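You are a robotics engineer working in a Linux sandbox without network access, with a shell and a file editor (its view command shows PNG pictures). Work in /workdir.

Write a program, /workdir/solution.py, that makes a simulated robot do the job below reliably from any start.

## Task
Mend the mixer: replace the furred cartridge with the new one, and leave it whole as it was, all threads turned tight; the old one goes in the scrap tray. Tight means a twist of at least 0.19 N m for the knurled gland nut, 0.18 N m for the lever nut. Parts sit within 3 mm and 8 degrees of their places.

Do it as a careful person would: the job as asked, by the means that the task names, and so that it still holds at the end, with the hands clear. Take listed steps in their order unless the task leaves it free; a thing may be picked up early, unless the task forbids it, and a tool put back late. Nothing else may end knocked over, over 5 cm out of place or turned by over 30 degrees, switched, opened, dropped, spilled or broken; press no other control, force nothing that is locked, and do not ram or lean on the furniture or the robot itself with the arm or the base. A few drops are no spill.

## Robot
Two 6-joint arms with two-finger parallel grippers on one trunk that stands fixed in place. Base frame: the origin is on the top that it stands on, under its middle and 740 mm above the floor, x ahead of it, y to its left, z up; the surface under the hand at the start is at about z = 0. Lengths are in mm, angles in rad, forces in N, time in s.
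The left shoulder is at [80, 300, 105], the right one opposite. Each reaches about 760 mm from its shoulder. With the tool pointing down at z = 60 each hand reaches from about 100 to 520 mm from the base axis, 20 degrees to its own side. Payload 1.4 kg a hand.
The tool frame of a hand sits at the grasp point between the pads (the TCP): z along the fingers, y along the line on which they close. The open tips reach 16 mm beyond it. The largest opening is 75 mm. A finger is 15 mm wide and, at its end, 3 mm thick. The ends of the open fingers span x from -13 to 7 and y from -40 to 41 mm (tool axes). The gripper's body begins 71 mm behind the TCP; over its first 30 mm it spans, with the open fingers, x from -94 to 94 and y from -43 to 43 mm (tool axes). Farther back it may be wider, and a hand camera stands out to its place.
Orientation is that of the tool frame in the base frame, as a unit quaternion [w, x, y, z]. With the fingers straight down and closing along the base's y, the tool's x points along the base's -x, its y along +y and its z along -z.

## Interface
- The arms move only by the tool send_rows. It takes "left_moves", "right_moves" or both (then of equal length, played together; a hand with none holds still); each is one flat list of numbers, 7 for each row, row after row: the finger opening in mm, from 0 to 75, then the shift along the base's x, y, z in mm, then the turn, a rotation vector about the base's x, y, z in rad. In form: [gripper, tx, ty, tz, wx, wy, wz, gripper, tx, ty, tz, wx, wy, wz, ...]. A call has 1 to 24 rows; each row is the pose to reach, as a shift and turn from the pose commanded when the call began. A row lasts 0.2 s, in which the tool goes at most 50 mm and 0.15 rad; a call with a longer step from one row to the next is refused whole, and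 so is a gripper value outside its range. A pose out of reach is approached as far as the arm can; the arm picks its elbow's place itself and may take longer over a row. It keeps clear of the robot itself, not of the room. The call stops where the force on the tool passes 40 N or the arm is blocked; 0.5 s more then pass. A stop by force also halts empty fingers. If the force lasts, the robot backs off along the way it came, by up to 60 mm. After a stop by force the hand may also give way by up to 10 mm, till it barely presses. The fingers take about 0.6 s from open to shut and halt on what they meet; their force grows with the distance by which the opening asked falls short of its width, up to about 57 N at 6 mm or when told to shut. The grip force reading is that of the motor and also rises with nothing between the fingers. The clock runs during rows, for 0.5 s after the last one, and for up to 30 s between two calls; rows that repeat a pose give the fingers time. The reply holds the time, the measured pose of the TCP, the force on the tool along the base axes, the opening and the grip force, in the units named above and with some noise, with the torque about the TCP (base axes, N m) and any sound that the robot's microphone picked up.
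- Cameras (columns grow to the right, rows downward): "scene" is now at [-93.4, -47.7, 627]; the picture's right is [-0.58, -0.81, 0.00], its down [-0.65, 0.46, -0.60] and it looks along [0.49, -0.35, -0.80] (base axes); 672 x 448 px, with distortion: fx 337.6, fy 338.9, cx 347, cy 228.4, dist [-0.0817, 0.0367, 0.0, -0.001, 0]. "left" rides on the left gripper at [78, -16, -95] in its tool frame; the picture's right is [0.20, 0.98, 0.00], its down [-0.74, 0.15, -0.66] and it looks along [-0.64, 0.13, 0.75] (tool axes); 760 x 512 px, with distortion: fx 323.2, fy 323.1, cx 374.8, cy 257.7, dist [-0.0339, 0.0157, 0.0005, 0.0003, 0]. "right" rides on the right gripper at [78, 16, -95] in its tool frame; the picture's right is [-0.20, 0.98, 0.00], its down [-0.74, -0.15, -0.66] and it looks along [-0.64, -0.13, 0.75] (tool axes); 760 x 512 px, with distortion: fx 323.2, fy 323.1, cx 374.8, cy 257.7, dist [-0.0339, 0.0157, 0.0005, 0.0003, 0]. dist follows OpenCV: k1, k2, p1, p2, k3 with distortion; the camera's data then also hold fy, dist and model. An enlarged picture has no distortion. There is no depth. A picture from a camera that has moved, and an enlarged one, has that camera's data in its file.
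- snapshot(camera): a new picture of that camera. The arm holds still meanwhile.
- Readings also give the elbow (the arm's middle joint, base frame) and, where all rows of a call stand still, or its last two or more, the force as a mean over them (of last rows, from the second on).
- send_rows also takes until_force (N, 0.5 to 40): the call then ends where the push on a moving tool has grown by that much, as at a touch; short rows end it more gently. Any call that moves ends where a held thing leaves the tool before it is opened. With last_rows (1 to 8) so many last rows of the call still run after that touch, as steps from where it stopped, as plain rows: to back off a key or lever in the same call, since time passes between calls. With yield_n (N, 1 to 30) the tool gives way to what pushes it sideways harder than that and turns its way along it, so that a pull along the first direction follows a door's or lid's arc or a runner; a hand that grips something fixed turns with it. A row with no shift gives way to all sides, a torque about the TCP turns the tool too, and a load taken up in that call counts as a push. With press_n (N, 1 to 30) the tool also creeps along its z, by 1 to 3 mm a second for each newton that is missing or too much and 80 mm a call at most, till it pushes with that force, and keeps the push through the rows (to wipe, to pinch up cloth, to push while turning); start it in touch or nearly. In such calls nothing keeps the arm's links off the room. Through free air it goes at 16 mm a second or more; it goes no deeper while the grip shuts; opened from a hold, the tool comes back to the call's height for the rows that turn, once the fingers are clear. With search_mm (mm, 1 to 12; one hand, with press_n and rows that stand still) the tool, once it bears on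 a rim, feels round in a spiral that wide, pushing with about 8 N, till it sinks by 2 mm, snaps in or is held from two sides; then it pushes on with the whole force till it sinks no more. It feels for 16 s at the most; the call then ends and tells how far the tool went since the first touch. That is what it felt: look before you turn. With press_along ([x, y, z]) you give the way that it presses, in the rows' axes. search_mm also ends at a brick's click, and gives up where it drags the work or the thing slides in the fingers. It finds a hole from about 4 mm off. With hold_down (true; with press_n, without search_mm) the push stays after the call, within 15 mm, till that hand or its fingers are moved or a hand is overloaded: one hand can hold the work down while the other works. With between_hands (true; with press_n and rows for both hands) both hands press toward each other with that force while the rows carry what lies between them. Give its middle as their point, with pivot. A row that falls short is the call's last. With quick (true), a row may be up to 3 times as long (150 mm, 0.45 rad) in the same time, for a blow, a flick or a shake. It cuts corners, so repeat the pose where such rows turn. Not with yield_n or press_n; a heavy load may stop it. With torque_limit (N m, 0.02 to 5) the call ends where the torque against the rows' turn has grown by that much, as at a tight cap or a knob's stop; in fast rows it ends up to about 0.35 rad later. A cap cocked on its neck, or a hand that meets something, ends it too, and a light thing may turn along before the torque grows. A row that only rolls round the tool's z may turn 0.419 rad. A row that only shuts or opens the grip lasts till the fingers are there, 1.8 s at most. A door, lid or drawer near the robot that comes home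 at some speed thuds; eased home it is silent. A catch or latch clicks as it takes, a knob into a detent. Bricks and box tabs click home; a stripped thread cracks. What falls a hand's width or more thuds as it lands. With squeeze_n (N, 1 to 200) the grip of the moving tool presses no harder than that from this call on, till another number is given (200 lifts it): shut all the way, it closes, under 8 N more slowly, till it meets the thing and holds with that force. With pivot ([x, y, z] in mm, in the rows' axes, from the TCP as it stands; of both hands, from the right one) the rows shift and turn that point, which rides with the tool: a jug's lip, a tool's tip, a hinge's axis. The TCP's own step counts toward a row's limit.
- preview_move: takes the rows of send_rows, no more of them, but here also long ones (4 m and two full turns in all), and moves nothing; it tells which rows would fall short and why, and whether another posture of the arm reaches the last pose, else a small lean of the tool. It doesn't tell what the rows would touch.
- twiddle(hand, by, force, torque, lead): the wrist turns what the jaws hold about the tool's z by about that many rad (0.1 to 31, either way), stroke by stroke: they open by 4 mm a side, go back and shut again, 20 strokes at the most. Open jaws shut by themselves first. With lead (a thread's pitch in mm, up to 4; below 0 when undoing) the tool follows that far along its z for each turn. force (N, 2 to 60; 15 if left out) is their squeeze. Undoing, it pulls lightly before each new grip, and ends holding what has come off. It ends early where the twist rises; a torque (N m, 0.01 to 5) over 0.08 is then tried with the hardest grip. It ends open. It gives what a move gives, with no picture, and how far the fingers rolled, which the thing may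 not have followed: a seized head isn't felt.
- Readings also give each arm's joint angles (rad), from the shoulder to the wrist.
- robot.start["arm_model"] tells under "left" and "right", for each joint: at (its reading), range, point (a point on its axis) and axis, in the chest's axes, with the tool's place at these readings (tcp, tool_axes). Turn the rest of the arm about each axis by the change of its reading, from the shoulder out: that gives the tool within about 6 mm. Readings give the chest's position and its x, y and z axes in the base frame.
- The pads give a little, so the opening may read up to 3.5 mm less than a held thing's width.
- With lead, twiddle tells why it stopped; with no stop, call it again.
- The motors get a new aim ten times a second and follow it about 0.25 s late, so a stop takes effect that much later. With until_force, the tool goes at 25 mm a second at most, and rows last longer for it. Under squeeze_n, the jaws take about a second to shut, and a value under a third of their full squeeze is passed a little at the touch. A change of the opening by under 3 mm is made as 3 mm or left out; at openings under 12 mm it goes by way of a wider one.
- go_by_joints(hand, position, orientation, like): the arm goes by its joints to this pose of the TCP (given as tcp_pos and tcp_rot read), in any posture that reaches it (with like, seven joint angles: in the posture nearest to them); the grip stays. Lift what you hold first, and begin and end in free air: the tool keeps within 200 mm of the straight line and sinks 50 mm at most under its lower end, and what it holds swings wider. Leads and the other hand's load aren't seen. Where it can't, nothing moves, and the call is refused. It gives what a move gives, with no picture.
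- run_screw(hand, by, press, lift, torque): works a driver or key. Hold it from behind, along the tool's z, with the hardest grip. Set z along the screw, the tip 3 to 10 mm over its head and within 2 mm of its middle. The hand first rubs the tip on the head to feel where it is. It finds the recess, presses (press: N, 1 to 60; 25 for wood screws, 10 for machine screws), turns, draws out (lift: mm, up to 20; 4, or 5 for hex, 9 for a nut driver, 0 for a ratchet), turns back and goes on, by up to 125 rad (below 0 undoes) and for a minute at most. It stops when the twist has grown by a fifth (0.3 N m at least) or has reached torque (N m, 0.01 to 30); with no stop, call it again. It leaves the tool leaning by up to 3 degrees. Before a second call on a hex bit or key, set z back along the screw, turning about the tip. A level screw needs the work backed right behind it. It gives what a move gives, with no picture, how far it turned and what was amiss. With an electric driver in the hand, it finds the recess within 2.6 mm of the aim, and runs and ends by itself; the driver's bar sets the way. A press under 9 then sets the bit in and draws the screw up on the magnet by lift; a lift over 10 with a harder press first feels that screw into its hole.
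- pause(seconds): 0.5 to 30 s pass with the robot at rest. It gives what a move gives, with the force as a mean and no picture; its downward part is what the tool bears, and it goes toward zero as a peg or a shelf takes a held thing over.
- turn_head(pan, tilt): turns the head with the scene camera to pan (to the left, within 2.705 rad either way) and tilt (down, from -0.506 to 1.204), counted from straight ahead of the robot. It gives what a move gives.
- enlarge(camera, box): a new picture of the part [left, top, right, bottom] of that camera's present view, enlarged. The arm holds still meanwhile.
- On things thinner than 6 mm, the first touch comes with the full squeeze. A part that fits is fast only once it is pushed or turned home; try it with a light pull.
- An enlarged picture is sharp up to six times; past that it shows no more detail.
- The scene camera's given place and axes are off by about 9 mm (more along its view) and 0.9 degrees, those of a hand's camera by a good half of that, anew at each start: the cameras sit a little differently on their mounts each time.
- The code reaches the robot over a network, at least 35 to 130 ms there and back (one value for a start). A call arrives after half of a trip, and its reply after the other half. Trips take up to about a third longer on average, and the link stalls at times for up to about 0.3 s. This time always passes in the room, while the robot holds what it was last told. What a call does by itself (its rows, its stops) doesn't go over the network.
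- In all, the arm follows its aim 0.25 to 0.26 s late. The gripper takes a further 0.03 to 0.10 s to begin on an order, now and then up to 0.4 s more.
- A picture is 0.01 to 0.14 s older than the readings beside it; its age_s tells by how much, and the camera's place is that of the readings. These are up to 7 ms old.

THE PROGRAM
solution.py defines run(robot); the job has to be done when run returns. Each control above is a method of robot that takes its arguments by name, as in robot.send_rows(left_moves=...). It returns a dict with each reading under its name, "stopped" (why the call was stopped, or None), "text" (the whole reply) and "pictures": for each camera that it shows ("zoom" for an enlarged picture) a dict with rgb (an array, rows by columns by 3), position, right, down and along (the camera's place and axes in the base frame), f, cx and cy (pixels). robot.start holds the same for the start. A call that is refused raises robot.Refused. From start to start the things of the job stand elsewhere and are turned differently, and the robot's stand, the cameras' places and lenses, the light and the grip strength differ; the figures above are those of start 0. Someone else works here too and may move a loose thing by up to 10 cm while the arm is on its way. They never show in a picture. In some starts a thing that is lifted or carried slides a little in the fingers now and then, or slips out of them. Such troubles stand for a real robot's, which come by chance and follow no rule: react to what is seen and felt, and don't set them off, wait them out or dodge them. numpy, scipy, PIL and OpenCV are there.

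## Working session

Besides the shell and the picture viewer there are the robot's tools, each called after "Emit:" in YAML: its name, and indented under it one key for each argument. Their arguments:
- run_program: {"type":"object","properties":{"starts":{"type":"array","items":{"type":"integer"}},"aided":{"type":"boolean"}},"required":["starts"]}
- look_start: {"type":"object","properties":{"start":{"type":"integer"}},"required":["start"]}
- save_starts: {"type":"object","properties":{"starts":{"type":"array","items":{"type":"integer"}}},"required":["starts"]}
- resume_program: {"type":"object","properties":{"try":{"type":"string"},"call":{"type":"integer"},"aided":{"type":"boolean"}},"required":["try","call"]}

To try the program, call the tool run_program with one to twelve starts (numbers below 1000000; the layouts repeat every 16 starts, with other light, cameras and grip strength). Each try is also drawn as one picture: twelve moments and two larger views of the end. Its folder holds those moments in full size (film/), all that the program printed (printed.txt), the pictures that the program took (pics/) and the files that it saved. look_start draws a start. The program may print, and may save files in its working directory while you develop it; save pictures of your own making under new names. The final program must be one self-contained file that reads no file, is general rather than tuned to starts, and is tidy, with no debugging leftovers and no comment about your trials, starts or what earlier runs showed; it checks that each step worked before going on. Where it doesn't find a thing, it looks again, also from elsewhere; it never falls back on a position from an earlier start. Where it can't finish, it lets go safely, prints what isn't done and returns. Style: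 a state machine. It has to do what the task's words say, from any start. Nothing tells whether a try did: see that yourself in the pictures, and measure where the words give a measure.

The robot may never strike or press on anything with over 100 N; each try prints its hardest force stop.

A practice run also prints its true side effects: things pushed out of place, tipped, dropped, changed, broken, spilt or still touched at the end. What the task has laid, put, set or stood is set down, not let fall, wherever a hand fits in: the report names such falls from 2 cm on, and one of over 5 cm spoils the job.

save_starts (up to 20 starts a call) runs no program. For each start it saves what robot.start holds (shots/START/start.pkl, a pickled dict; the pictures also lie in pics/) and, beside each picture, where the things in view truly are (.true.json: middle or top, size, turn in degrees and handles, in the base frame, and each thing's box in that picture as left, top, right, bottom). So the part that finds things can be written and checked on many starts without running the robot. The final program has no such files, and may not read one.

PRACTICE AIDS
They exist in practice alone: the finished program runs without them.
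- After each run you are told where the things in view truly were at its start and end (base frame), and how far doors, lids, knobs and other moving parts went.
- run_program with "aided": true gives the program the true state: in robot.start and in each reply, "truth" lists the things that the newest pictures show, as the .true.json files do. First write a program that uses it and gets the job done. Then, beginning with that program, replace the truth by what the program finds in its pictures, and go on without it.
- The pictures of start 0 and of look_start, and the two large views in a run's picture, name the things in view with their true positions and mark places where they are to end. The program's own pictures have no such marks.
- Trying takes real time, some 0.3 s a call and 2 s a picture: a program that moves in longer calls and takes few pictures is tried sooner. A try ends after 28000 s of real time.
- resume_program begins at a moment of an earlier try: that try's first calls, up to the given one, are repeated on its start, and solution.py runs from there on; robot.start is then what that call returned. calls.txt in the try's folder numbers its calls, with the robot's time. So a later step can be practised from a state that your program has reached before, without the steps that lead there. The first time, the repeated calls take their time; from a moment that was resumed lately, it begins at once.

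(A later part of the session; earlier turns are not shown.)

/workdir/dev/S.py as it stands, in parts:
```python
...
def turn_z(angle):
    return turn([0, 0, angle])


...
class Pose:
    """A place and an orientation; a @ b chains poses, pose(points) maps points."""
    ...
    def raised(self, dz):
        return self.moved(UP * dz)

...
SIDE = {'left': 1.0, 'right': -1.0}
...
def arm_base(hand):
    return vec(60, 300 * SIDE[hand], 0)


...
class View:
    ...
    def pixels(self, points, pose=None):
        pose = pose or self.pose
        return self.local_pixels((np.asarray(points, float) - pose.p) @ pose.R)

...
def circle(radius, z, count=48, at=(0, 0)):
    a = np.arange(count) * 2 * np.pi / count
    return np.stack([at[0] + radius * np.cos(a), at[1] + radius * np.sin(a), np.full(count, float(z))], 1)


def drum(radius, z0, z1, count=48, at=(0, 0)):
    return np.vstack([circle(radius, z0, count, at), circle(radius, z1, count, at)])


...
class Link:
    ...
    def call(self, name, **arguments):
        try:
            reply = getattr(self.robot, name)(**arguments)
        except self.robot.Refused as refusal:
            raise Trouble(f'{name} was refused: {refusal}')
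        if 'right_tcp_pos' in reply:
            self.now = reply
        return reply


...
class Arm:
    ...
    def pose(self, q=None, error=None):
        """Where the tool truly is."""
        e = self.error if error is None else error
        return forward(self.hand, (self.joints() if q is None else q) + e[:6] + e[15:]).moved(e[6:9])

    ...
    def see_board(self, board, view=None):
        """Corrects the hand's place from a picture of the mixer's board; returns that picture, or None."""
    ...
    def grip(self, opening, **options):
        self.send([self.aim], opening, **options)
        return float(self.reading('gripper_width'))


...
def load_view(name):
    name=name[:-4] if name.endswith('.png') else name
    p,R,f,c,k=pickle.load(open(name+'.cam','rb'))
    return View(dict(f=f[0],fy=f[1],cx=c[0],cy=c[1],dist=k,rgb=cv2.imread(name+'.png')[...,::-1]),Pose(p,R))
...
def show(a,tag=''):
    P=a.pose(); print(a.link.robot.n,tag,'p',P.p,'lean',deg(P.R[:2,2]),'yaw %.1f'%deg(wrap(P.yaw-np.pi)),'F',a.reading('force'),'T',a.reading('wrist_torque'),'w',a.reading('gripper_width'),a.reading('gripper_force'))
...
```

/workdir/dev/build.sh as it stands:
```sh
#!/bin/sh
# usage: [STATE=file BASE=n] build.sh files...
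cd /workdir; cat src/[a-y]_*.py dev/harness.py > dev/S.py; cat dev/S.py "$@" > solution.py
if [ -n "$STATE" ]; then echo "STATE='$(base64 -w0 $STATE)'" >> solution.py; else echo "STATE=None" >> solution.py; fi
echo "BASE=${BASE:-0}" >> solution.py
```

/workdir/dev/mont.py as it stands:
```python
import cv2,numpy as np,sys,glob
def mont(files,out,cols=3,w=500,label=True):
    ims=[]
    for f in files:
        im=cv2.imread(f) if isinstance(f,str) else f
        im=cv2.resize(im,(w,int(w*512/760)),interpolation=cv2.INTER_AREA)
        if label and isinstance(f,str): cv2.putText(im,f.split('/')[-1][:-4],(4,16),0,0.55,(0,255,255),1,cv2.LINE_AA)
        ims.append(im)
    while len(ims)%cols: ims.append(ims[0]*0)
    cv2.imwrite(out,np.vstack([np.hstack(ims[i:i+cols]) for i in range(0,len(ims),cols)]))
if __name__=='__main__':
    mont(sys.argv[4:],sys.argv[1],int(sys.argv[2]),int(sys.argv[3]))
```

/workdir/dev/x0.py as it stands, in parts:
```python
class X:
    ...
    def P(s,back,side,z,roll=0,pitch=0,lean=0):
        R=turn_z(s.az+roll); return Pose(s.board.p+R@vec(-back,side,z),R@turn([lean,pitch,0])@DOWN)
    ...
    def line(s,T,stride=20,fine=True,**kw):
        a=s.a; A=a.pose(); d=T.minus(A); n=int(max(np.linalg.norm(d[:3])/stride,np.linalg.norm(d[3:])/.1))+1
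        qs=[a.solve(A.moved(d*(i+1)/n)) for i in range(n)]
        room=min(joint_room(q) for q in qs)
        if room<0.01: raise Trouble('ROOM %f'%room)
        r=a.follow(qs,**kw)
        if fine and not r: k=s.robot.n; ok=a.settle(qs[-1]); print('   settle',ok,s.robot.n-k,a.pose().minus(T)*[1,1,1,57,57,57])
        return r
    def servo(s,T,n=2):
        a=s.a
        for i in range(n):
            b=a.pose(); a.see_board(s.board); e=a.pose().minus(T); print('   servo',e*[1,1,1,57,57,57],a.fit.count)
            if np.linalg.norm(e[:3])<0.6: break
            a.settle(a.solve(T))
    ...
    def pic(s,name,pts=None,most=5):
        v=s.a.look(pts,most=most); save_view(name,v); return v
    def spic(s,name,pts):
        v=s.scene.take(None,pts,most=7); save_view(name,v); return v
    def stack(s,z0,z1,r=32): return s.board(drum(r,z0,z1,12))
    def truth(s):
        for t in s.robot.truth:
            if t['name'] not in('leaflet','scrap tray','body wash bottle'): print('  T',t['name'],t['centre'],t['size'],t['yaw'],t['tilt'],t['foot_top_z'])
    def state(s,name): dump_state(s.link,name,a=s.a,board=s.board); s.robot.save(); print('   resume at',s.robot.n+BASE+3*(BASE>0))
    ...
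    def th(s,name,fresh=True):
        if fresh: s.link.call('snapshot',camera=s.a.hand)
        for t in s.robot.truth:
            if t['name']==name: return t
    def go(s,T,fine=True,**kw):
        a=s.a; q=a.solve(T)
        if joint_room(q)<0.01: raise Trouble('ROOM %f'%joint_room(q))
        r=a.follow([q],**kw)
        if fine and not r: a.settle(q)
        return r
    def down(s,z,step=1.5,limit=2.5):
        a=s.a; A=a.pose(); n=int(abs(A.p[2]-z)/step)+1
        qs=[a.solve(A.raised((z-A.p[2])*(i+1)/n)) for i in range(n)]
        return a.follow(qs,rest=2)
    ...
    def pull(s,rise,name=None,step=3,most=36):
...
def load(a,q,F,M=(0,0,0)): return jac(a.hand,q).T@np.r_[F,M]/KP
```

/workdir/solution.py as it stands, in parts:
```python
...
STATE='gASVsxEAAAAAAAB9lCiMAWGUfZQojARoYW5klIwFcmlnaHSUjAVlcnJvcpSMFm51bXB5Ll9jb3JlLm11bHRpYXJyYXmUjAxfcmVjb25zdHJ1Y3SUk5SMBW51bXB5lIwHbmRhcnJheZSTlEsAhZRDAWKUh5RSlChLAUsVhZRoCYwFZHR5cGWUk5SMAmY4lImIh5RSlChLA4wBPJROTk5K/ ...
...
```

View /tmp/m.png

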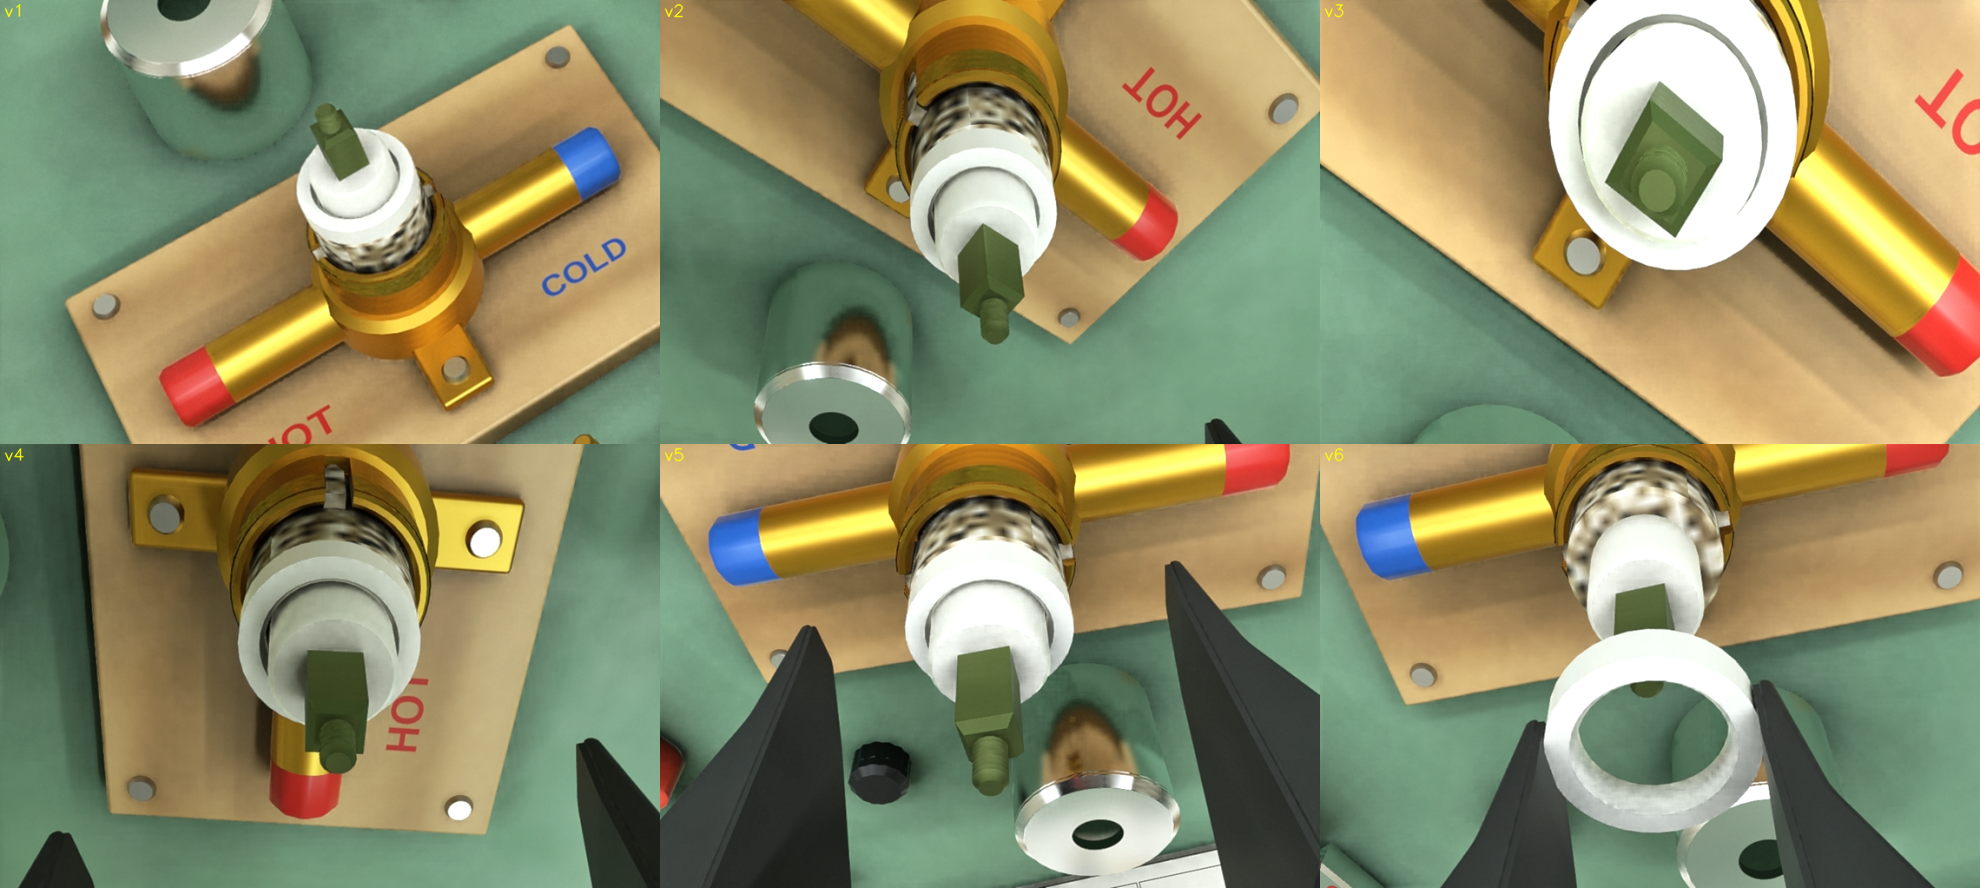

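```bash
cd /workdir && cat > dev/e12.py <<'EOF'
def run(robot):
    x=X(robot,STATE); a=x.a
    x.go(x.T(210,-285,150,0.1),fine=False); x.line(x.T(210,-285,28,0.1),fine=False); x.down(16); show(a,'set'); a.grip(55); print(x.th('pressure ring'))
    x.line(a.pose().raised(110),fine=False); a.grip(75)
    for k,yaw in enumerate((1.57+.5,0.9,-1.0)):
        x.go(x.T(250,-80,152,yaw,0),fine=False,rest=2); a.see_board(x.board); x.pic('c%d'%k,x.stack(35,125,22))
    T=x.T(250,-80,94,0); x.go(T.raised(50),fine=False); x.line(T); x.servo(T); x.state('s14'); a.grip(0,squeeze_n=40); show(a,'cart')
    x.pull(35,'furred cartridge'); x.pic('c3',x.stack(40,160,25)); x.spic('c4',x.stack(30,160))
    x.go(x.T(318,-250,140,0),fine=False); x.line(x.T(318,-307,80,0),fine=False); x.down(63); show(a,'set'); a.grip(55); print(x.th('furred cartridge'))
    x.line(a.pose().raised(60),fine=False); a.grip(75); x.spic('b0',x.stack(20,65))
    for k,T in enumerate((x.T(250,-80,110,0),x.T(250,-80,110,1.57),x.T(250,-80,110,-1.0),x.P(-70,0,130,0,0))):
        if k==0: x.go(T.raised(40),fine=False)
        x.go(T,fine=False,rest=2); a.see_board(x.board); x.pic('b%d'%(k+1),x.stack(30,62,26))
    x.go(x.P(0,0,150,0,0),fine=False); 
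    for k,yaw in enumerate((-.6,0.4,1.4,2.4,3.1)):
        x.go(x.T(136,-95,135,yaw,0),fine=False,rest=2); x.pic('n%d'%k,np.array([136,-95,0])+drum(24,0,89,8))
    x.state('s15'); x.truth()
EOF
STATE=runs/021_start0/s13.state BASE=605 dev/build.sh dev/x0.py dev/e12.py
```

```text
(no output)
```

Emit:
resume_program:
  try: "021_start0"
  call: 605
  aided: true

```text
start 0: the program ran to its end; ended at 1011 s after 90 calls; force stops 0; side effects: none; picture: runs/022_start0/film.png
truly, at the start (base frame, mm): new cartridge middle [136.0, -95.0, 45.0], turned -165.0 degrees; chrome sleeve middle [250.0, -80.0, 69.0], turned -90.0 degrees; mixer lever middle [222.0, -80.0, 108.0], turned -90.0 degrees; lever nut middle [250.0, -80.0, 124.0], turned -90.0 degrees; scrap tray top [318.0, -307.0, 4.0], turned 112.0 degrees; scrap tray middle [318.0, -307.0, 13.0], turned 112.0 degrees; leaflet middle [544.0, -32.0, 133.0], turned -84.0 degrees
truly, at the end (base frame, mm): new cartridge middle [136.0, -95.0, 45.0], turned -165.0 degrees; pressure ring middle [210.0, -276.0, 4.0], turned -83.0 degrees; scald stop ring middle [232.0, -215.0, 5.0], turned -72.0 degrees; chrome sleeve middle [361.0, -63.0, 29.0], turned -89.0 degrees; knurled gland nut middle [150.0, -189.0, 19.0], turned 29.0 degrees; scrap tray middle [318.0, -307.0, 13.0], turned 112.0 degrees; leaflet middle [566.0, -29.0, 133.0], turned -79.0 degrees
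ached as far as the arm can: row 3 (row 3: the arm would meet the robot's body; short by 4.0 mm and 0.0 rad)"]
4 set p [ 209.25 -283.66   53.87] lean [-0.31  0.17] yaw 6.0 F [-0.1  0.6  1.3] T [-0.03  0.04 -0.02] w 34.0 16.6
{'name': 'pressure ring', 'centre': [210.0, -276.0, 4.0], 'size': [35.0, 35.0, 8.0], 'yaw': -83.0, 'tilt': 0, 'foot_top_z': [0.0, 8.0]}
   [7] ['right hand out of reach, approached as far as the arm can: row 7 (row 7: joint 4 at its end (1 is at the shoulder); short by 14.0 mm and 0.0 rad)']
   settle False 8 [-1.41 -1.43  2.31 -0.3   0.26  0.22]
   servo [ 0.4  -2.48  1.9  -0.34  0.19 -0.09] [158   5   3   8  20  13   4]
   servo [-2.22 -1.95  1.08 -0.64  0.47  0.01] [158   5   4   4  20  12   5]
STATE s14 call 45
   resume at 653
46 cart p [247.61 -81.36  95.59] lean [-0.49 -0.37] yaw -0.0 F [-0.9 -1.3  0.1] T [ 0.04 -0.01  0.03] w 23.2 34.1
47 f3 p [246.43 -81.72  99.09] lean [-0.86 -0.46] yaw 0.0 F [ 0.2 -0.4 -3.4] T [ 0.06 -0.07  0.02] w 23.2 33.4
48 f2.4 p [246.87 -81.93 108.73] lean [-0.94 -0.54] yaw -0.1 F [ 0.2 -1.1 -2.2] T [ 0.02 -0.05  0.02] w 23.2 34.5
49 f1.2 p [245.95 -82.43 117.72] lean [-1.12 -0.8 ] yaw -0.0 F [-0.9 -1.1 -3.1] T [ 0.06 -0.05  0.  ] w 23.2 34.2
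50 f2.1 p [245.23 -83.28 127.63] lean [-1.3  -0.97] yaw -0.0 F [-0.8 -0.5 -3. ] T [0.   0.   0.03] w 23.2 33.8
51 f2.0 p [245.9  -82.52 138.5 ] lean [-1.04 -0.78] yaw 0.1 F [-0.8 -0.7 -2.9] T [0.02 0.02 0.01] w 23.2 34.8
{'name': 'furred cartridge', 'centre': [248.0, -82.0, 122.0], 'size': [40.0, 35.0, 89.0], 'yaw': -90.0, 'tilt': 1, 'foot_top_z': [77.0, 167.0]}
57 set p [ 315.7  -305.56   67.95] lean [-0.48  0.03] yaw 0.1 F [-0.1  1.3  1.3] T [-0.03  0.02  0.01] w 23.2 33.7
{'name': 'furred cartridge', 'centre': [319.0, -298.0, 49.0], 'size': [40.0, 35.0, 89.0], 'yaw': -87.0, 'tilt': 0, 'foot_top_z': [4.0, 93.0]}
STATE s15 call 87
   resume at 695
  T new cartridge [136.0, -95.0, 45.0] [40.0, 35.0, 89.0] -165.0 0 [0.0, 89.0]
  T pressure ring [210.0, -276.0, 4.0] [35.0, 35.0, 8.0] -83.0 0 [0.0, 8.0]
  T scald stop ring [232.0, -215.0, 5.0] [34.0, 34.0, 9.0] -72.0 0 [0.0, 9.0]
  T chrome sleeve [361.0, -63.0, 29.0] [57.0, 57.0, 58.0] -89.0 0 [0.0, 58.0]
  T mixer lever [416.0, -227.0, 8.0] [30.0, 87.0, 17.0] -67.0 3 [-3.0, 19.0]
  T knurled gland nut [150.0, -189.0, 19.0] [50.0, 50.0, 37.0] 29.0 0 [0.0, 37.0]
  T lever nut [372.0, -151.0, 8.0] [26.0, 26.0, 16.0] -108.0 0 [0.0, 16.0]
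  T furred cartridge [319.0, -298.0, 49.0] [40.0, 35.0, 89.0] -87.0 0 [4.0, 93.0]
```

```bash
cd /workdir; cut -c1-200 runs/022_start0/printed.txt | head -20; rm -f /tmp/m.png; python3 dev/mont.py /tmp/m.png 3 660 runs/022_start0/{c0,c2,c3,b0,b1,b2,b3,b4,c4}.png
```

```text
   [2] ["right hand out of reach, approached as far as the arm can: row 6 (row 6: the arm would meet the robot's body; short by 10.0 mm and 0.0 rad)"]
   [3] ["right hand out of reach, approached as far as the arm can: row 23 (row 23: the arm would meet the robot's body; short by 3.0 mm and 0.0 rad)"]
   [4] ["right hand out of reach, approached as far as the arm can: row 3 (row 3: the arm would meet the robot's body; short by 4.0 mm and 0.0 rad)"]
4 set p [ 209.25 -283.66   53.87] lean [-0.31  0.17] yaw 6.0 F [-0.1  0.6  1.3] T [-0.03  0.04 -0.02] w 34.0 16.6
{'name': 'pressure ring', 'centre': [210.0, -276.0, 4.0], 'size': [35.0, 35.0, 8.0], 'yaw': -83.0, 'tilt': 0, 'foot_top_z': [0.0, 8.0]}
   [7] ['right hand out of reach, approached as far as the arm can: row 7 (row 7: joint 4 at its end (1 is at the shoulder); short by 14.0 mm and 0.0 rad)']
   settle False 8 [-1.41 -1.43  2.31 -0.3   0.26  0.22]
   servo [ 0.4  -2.48  1.9  -0.34  0.19 -0.09] [158   5   3   8  20  13   4]
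   servo [-2.22 -1.95  1.08 -0.64  0.47  0.01] [158   5   4   4  20  12   5]
STATE s14 call 45
   resume at 653
46 cart p [247.61 -81.36  95.59] lean [-0.49 -0.37] yaw -0.0 F [-0.9 -1.3  0.1] T [ 0.04 -0.01  0.03] w 23.2 34.1
47 f3 p [246.43 -81.72  99.09] lean [-0.86 -0.46] yaw 0.0 F [ 0.2 -0.4 -3.4] T [ 0.06 -0.07  0.02] w 23.2 33.4
48 f2.4 p [246.87 -81.93 108.73] lean [-0.94 -0.54] yaw -0.1 F [ 0.2 -1.1 -2.2] T [ 0.02 -0.05  0.02] w 23.2 34.5
49 f1.2 p [245.95 -82.43 117.72] lean [-1.12 -0.8 ] yaw -0.0 F [-0.9 -1.1 -3.1] T [ 0.06 -0.05  0.  ] w 23.2 34.2
50 f2.1 p [245.23 -83.28 127.63] lean [-1.3  -0.97] yaw -0.0 F [-0.8 -0.5 -3. ] T [0.   0.   0.03] w 23.2 33.8
51 f2.0 p [245.9  -82.52 138.5 ] lean [-1.04 -0.78] yaw 0.1 F [-0.8 -0.7 -2.9] T [0.02 0.02 0.01] w 23.2 34.8
{'name': 'furred cartridge', 'centre': [248.0, -82.0, 122.0], 'size': [40.0, 35.0, 89.0], 'yaw': -90.0, 'tilt': 1, 'foot_top_z': [77.0, 167.0]}
57 set p [ 315.7  -305.56   67.95] lean [-0.48  0.03] yaw 0.1 F [-0.1  1.3  1.3] T [-0.03  0.02  0.01] w 23.2 33.7
{'name': 'furred cartridge', 'centre': [319.0, -298.0, 49.0], 'size': [40.0, 35.0, 89.0], 'yaw': -87.0, 'tilt': 0, 'foot_top_z': [4.0, 93.0]}
```

View /tmp/m.png

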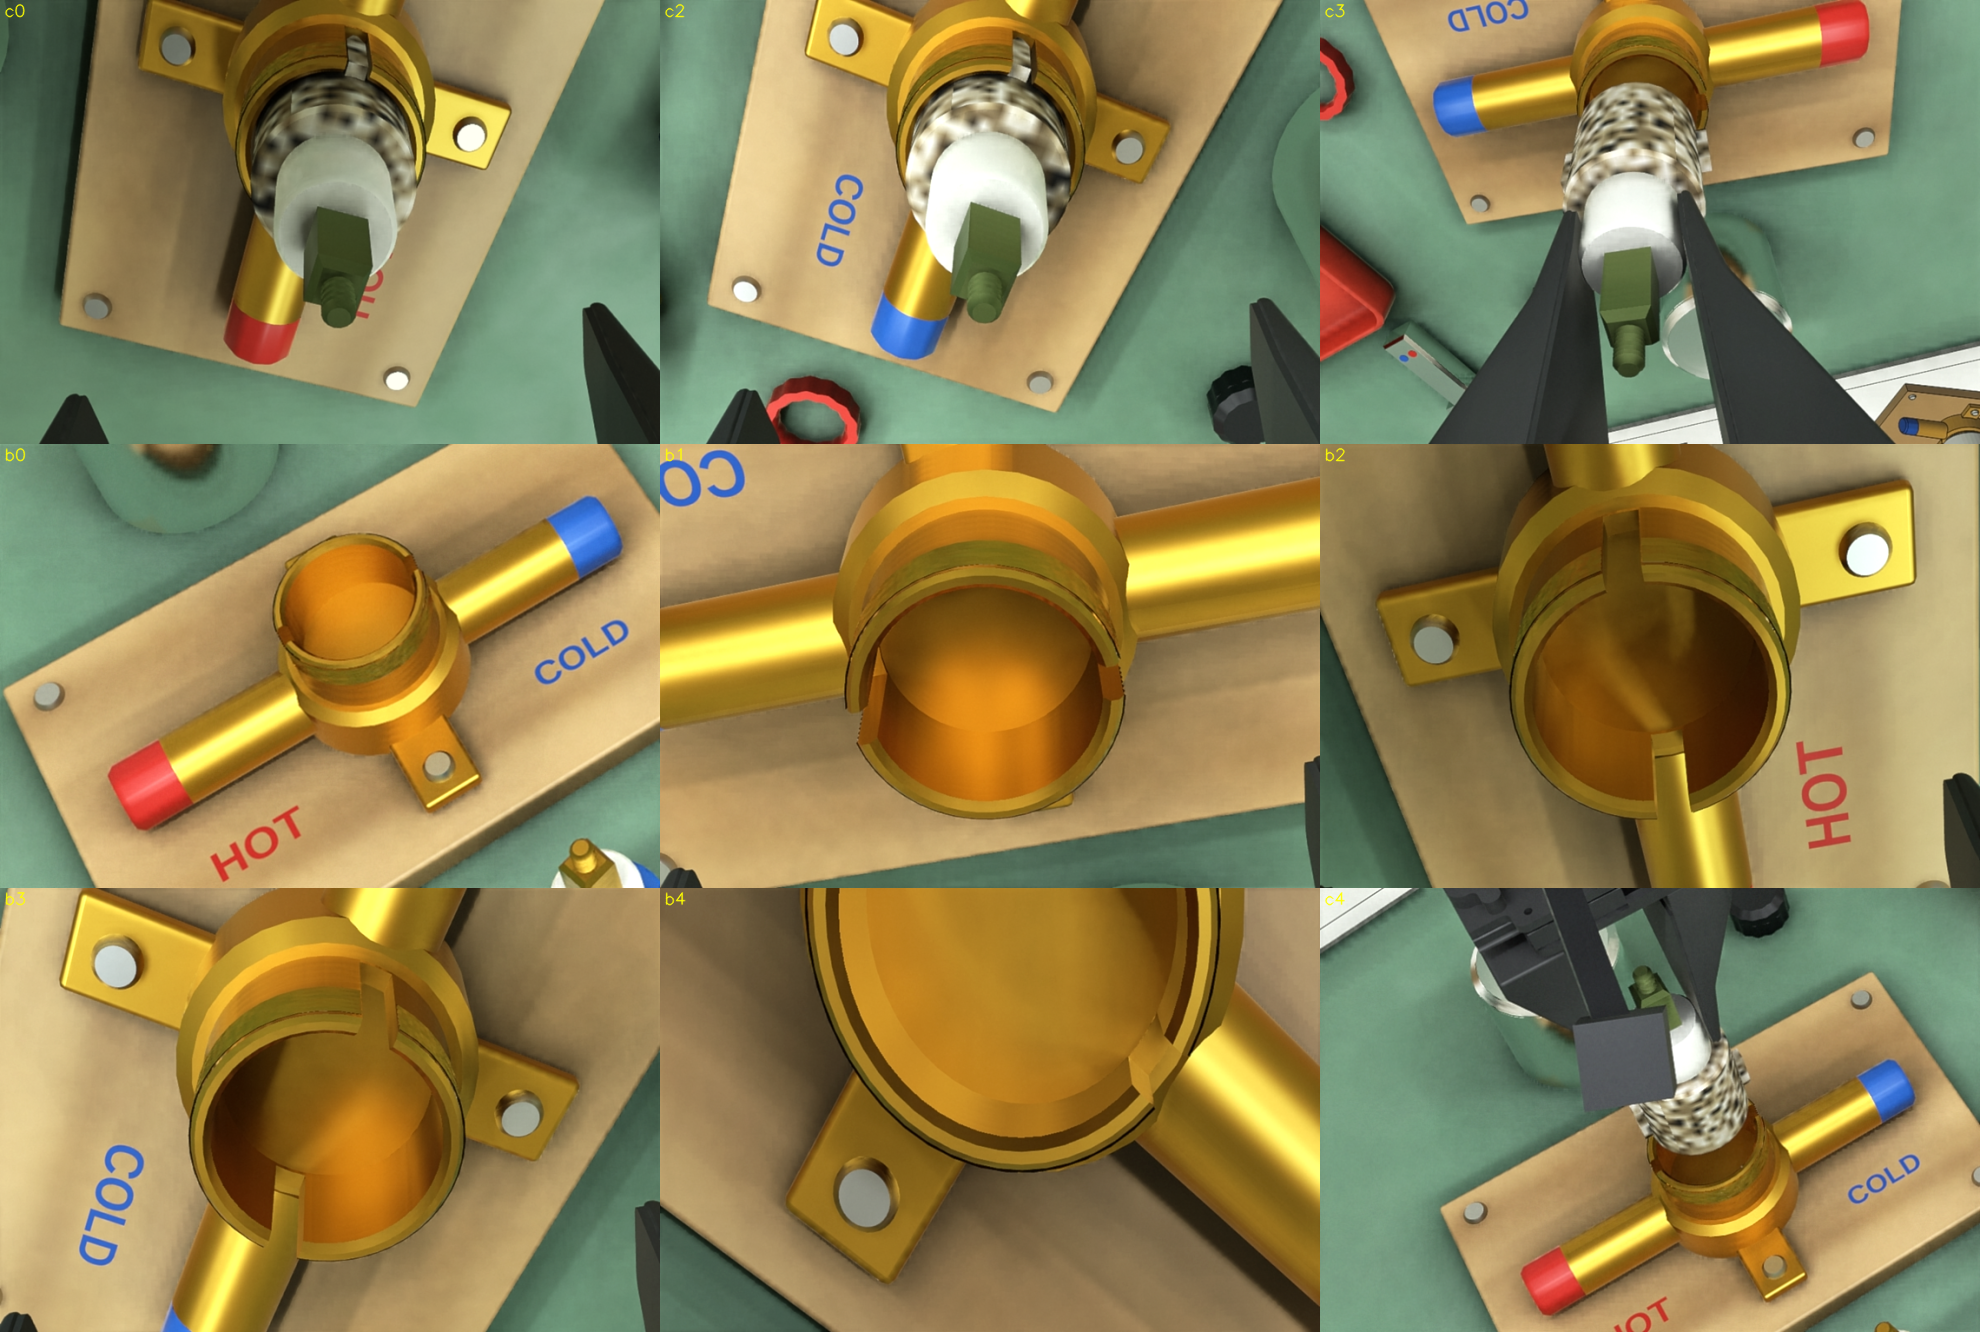

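```bash
cd /workdir && python3 dev/mont.py /tmp/m.png 3 600 runs/022_start0/{n0,n1,n2,n3,n4}.png
```

```text
(no output)
```

View /tmp/m.png

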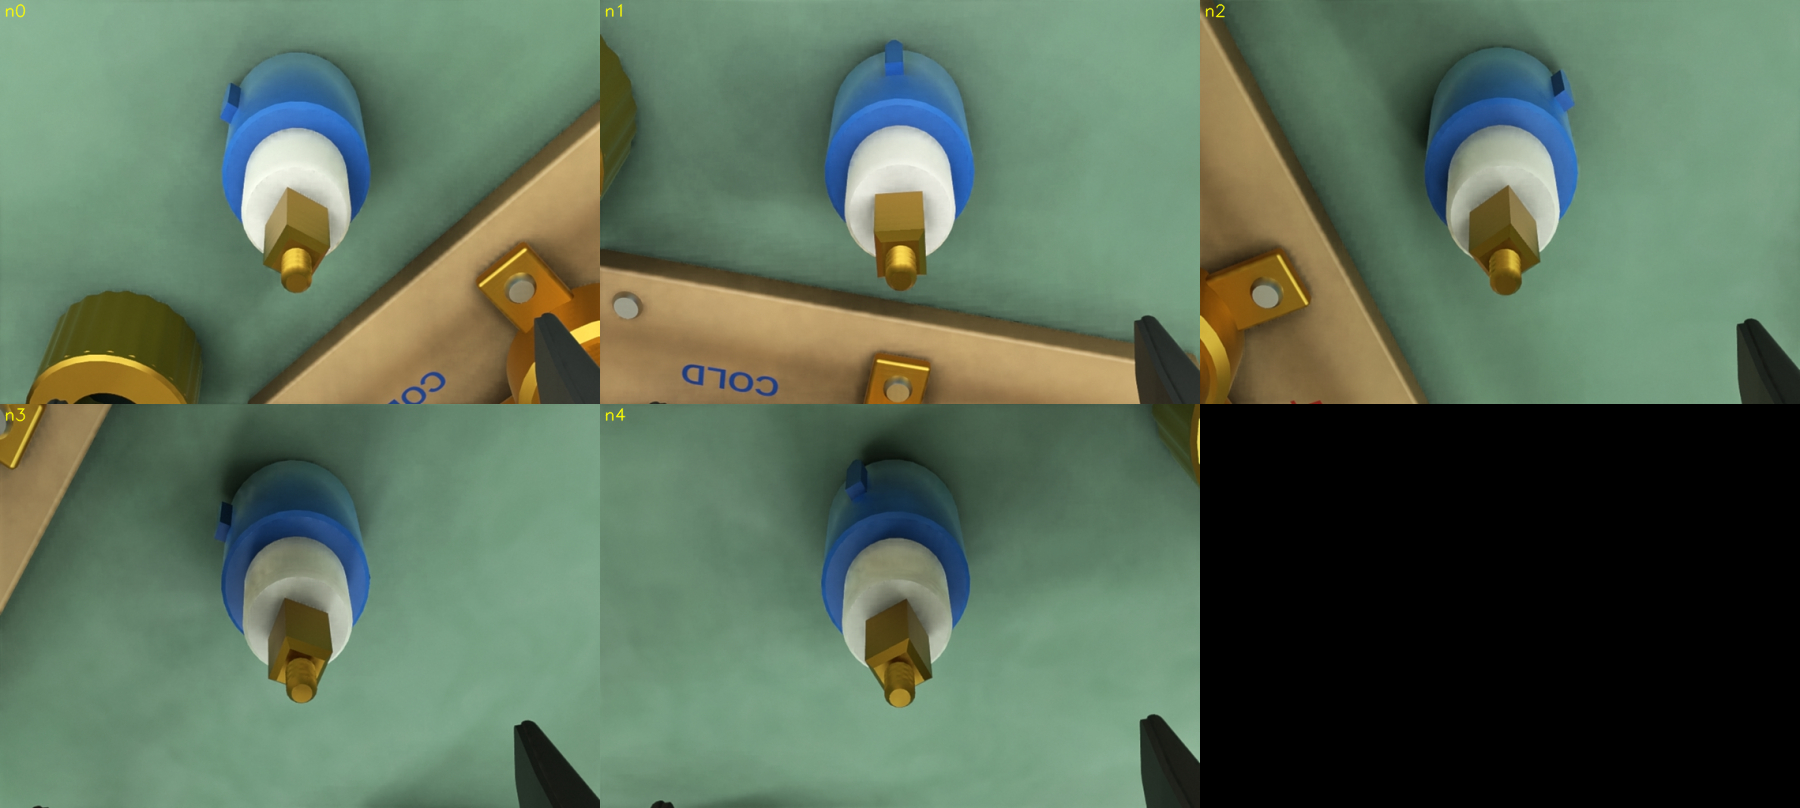

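```bash
cd /workdir && cat > dev/ov.py <<'EOF'
import sys; sys.path.insert(0,'dev')
from S import *
def overlay(name,pose,loops,crop=None,k=2):
    v=load_view(name); im=cv2.resize(v.image.astype(np.uint8),None,fx=k,fy=k,interpolation=cv2.INTER_CUBIC)
    for L in loops:
        p=(v.pixels(pose(np.array(L,float)))+.5)*k-.5
        cv2.polylines(im,[np.int32(p*16)],True,(255,0,255),1,cv2.LINE_AA,4)
    if crop:
        c=(v.pixels(pose(crop[0]))*k).astype(int); h=crop[1]; im=cv2.copyMakeBorder(im,h,h,h,h,0)[c[1]:c[1]+2*h,c[0]:c[0]+2*h]
    return im
def out(ims,cols=3):
    while len(ims)%cols: ims.append(np.zeros_like(ims[0]))
    cv2.imwrite('/tmp/m.png',np.vstack([np.hstack(ims[i:i+cols]) for i in range(0,len(ims),cols)])[...,::-1])
def sq(a,b,z,at=(0,0)): return [[at[0]+x*a,at[1]+y*b,z] for x,y in((1,1),(1,-1),(-1,-1),(-1,1))]
B=Pose([250,-80,0])
EOF
cat > dev/an5.py <<'EOF'
from ov import *
L=[circle(18.2,58),circle(20.5,58),circle(18.2,34),[[2.5,20,58],[2.5,20,42],[-2.5,20,42],[-2.5,20,58]],[[2.5,-20,58],[2.5,-20,42],[-2.5,-20,42],[-2.5,-20,58]],circle(24,40),circle(28,36)]
out([overlay('runs/022_start0/'+n,B,L,([0,0,48],330),1.3) for n in('b1','b2','b3')])
EOF
python3 dev/an5.py
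```

```text
(no output)
```

View /tmp/m.png

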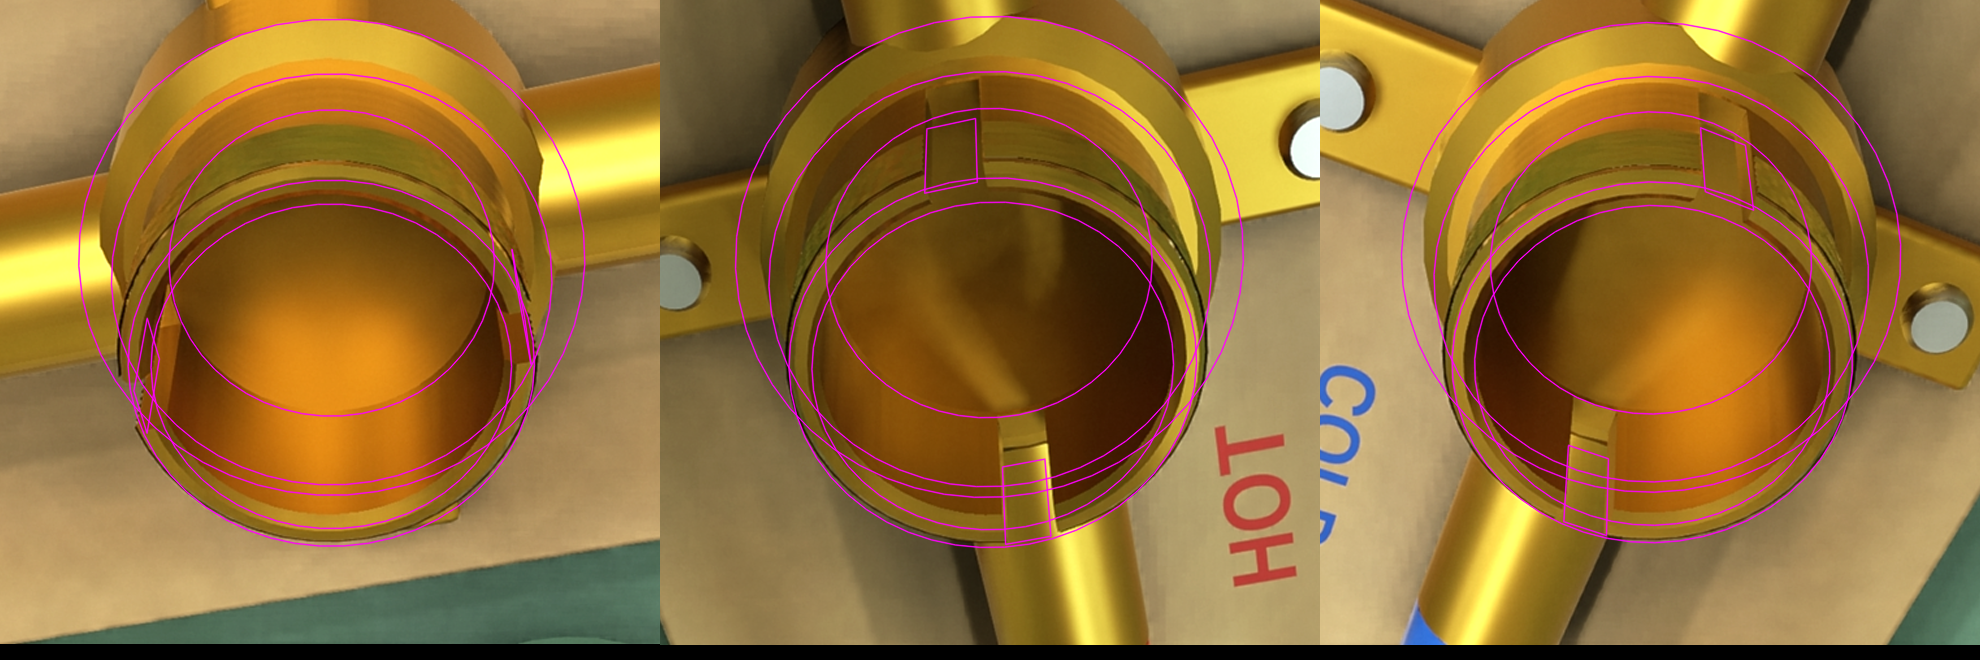

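```bash
cd /workdir && cat > dev/an5.py <<'EOF'
from ov import *
L=[circle(17.4,74),circle(12,74),circle(11.5,94),sq(4.5,4.5,94),sq(4.5,4.5,113),circle(2.5,115),circle(2.5,122),[[1.5,20,56],[1.5,20,42],[-1.5,20,42],[-1.5,20,56]],[[1.5,-20,56],[1.5,-20,42],[-1.5,-20,42],[-1.5,-20,56]]]
ims=[overlay('runs/022_start0/'+n,B,L,([0,0,95],330),1.5) for n in('c0','c2')]
ims.append(overlay('runs/021_start0/v5',B,[circle(17.4,74),circle(17.4,82),circle(13,82)],([0,0,95],330),1.5))
ims.append(overlay('runs/019_start0/v5',B,[circle(17,85),circle(17,94),circle(12.8,94),circle(25,84),circle(24,85)],([0,0,95],330),1.3))
ims.append(overlay('runs/017_start0/v0',B,[circle(28.3,95),circle(25.5,98),circle(8,98)],([0,0,98],330),1.5))
ims.append(overlay('runs/012_start0/l0',B,[sq(15,15,116),sq(15,15,100),sq(3.3,3.3,116),sq(30,9,117,(-42,0))],([0,0,112],330),1.3))
out(ims)
EOF
python3 dev/an5.py
```

```text
(no output)
```

View /tmp/m.png

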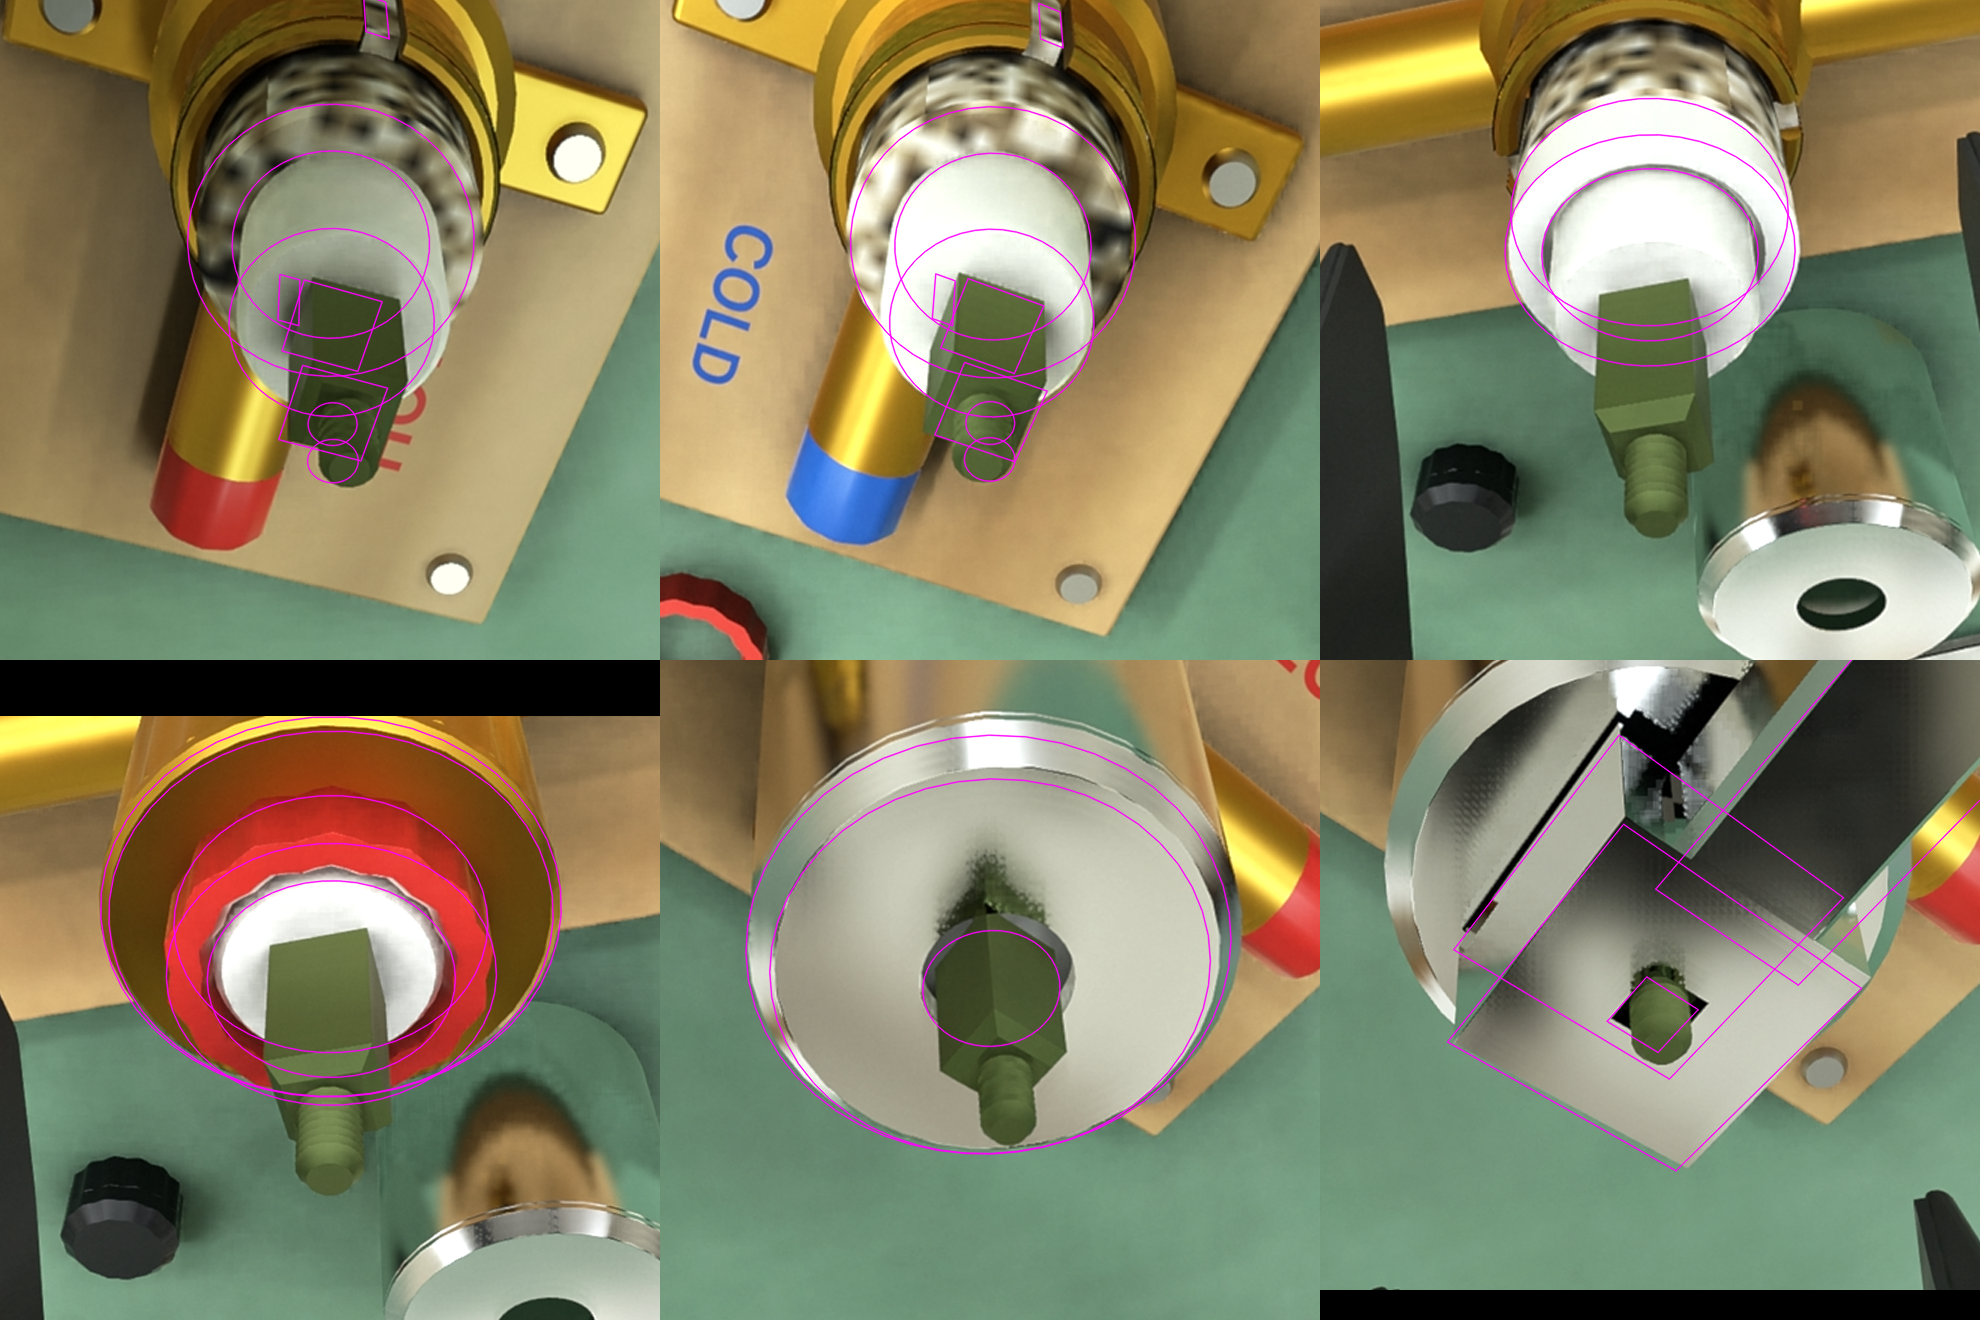

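```bash
cd /workdir
cat > dev/an6.py <<'EOF'
from ov import *
import json,glob
ims=[]
for k in range(16):
    st=pickle.load(open(f'shots/{k}/start.pkl','rb')); T={}
    for f in glob.glob(f'shots/{k}/pics/*.true.json'):
        j=json.load(open(f)); j=j if isinstance(j,list) else j.get('things',j)
        for t in j: T[t['name']]=t
    im=np.full((420,480,3),255,np.uint8); P=lambda p:np.int32(np.stack([240-np.array(p)[...,1]*.4,340-np.array(p)[...,0]*.4],-1))
    for h in SIDE:
        b=arm_base(h); cv2.circle(im,P(b).tolist(),int(200*.4),(200,200,200)); cv2.circle(im,P(b).tolist(),int(420*.4),(200,200,200)); cv2.circle(im,P(b).tolist(),15,(0,0,0),-1)
        t=st[h+'_tcp_pos']; cv2.line(im,P(b).tolist(),P(t).tolist(),(0,0,0)); cv2.putText(im,'%d'%t[2],P(t).tolist(),0,.4,(0,0,0))
    cv2.circle(im,P([0,0]).tolist(),14,(0,0,0),-1)
    for n,t in T.items():
        c=t.get('centre') or t.get('middle'); s=t['size']
        if n in('mixer lever','lever nut') or c is None: continue
        if n=='chrome sleeve': s=[190,120]
        col={'leaflet':(255,0,255),'scrap tray':(255,0,0),'new cartridge':(0,0,255),'chrome sleeve':(180,120,0)}.get(n,(0,160,0))
        cv2.polylines(im,[P(Pose(c,turn_z(np.radians(t['yaw'])))(sq(s[0]/2,s[1]/2,0)))],True,col,2)
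        if col==(0,160,0): print(k,n,c,s)
    cv2.putText(im,str(k),(5,20),0,.7,(0,0,0),2); ims.append(im)
out(ims,4)
EOF
python3 dev/an6.py
```

```text
1 body wash bottle [135.0, -460.0, 52.0] [46.0, 46.0, 104.0]
2 body wash bottle [456.0, -477.0, 52.0] [46.0, 46.0, 104.0]
5 body wash bottle [456.0, -477.0, 52.0] [46.0, 46.0, 104.0]
6 body wash bottle [135.0, -460.0, 52.0] [46.0, 46.0, 104.0]
7 body wash bottle [135.0, -460.0, 52.0] [46.0, 46.0, 104.0]
8 body wash bottle [456.0, -477.0, 52.0] [46.0, 46.0, 104.0]
11 body wash bottle [456.0, -477.0, 52.0] [46.0, 46.0, 104.0]
12 body wash bottle [527.0, -548.0, 52.0] [46.0, 46.0, 104.0]
14 body wash bottle [456.0, -477.0, 52.0] [46.0, 46.0, 104.0]
```

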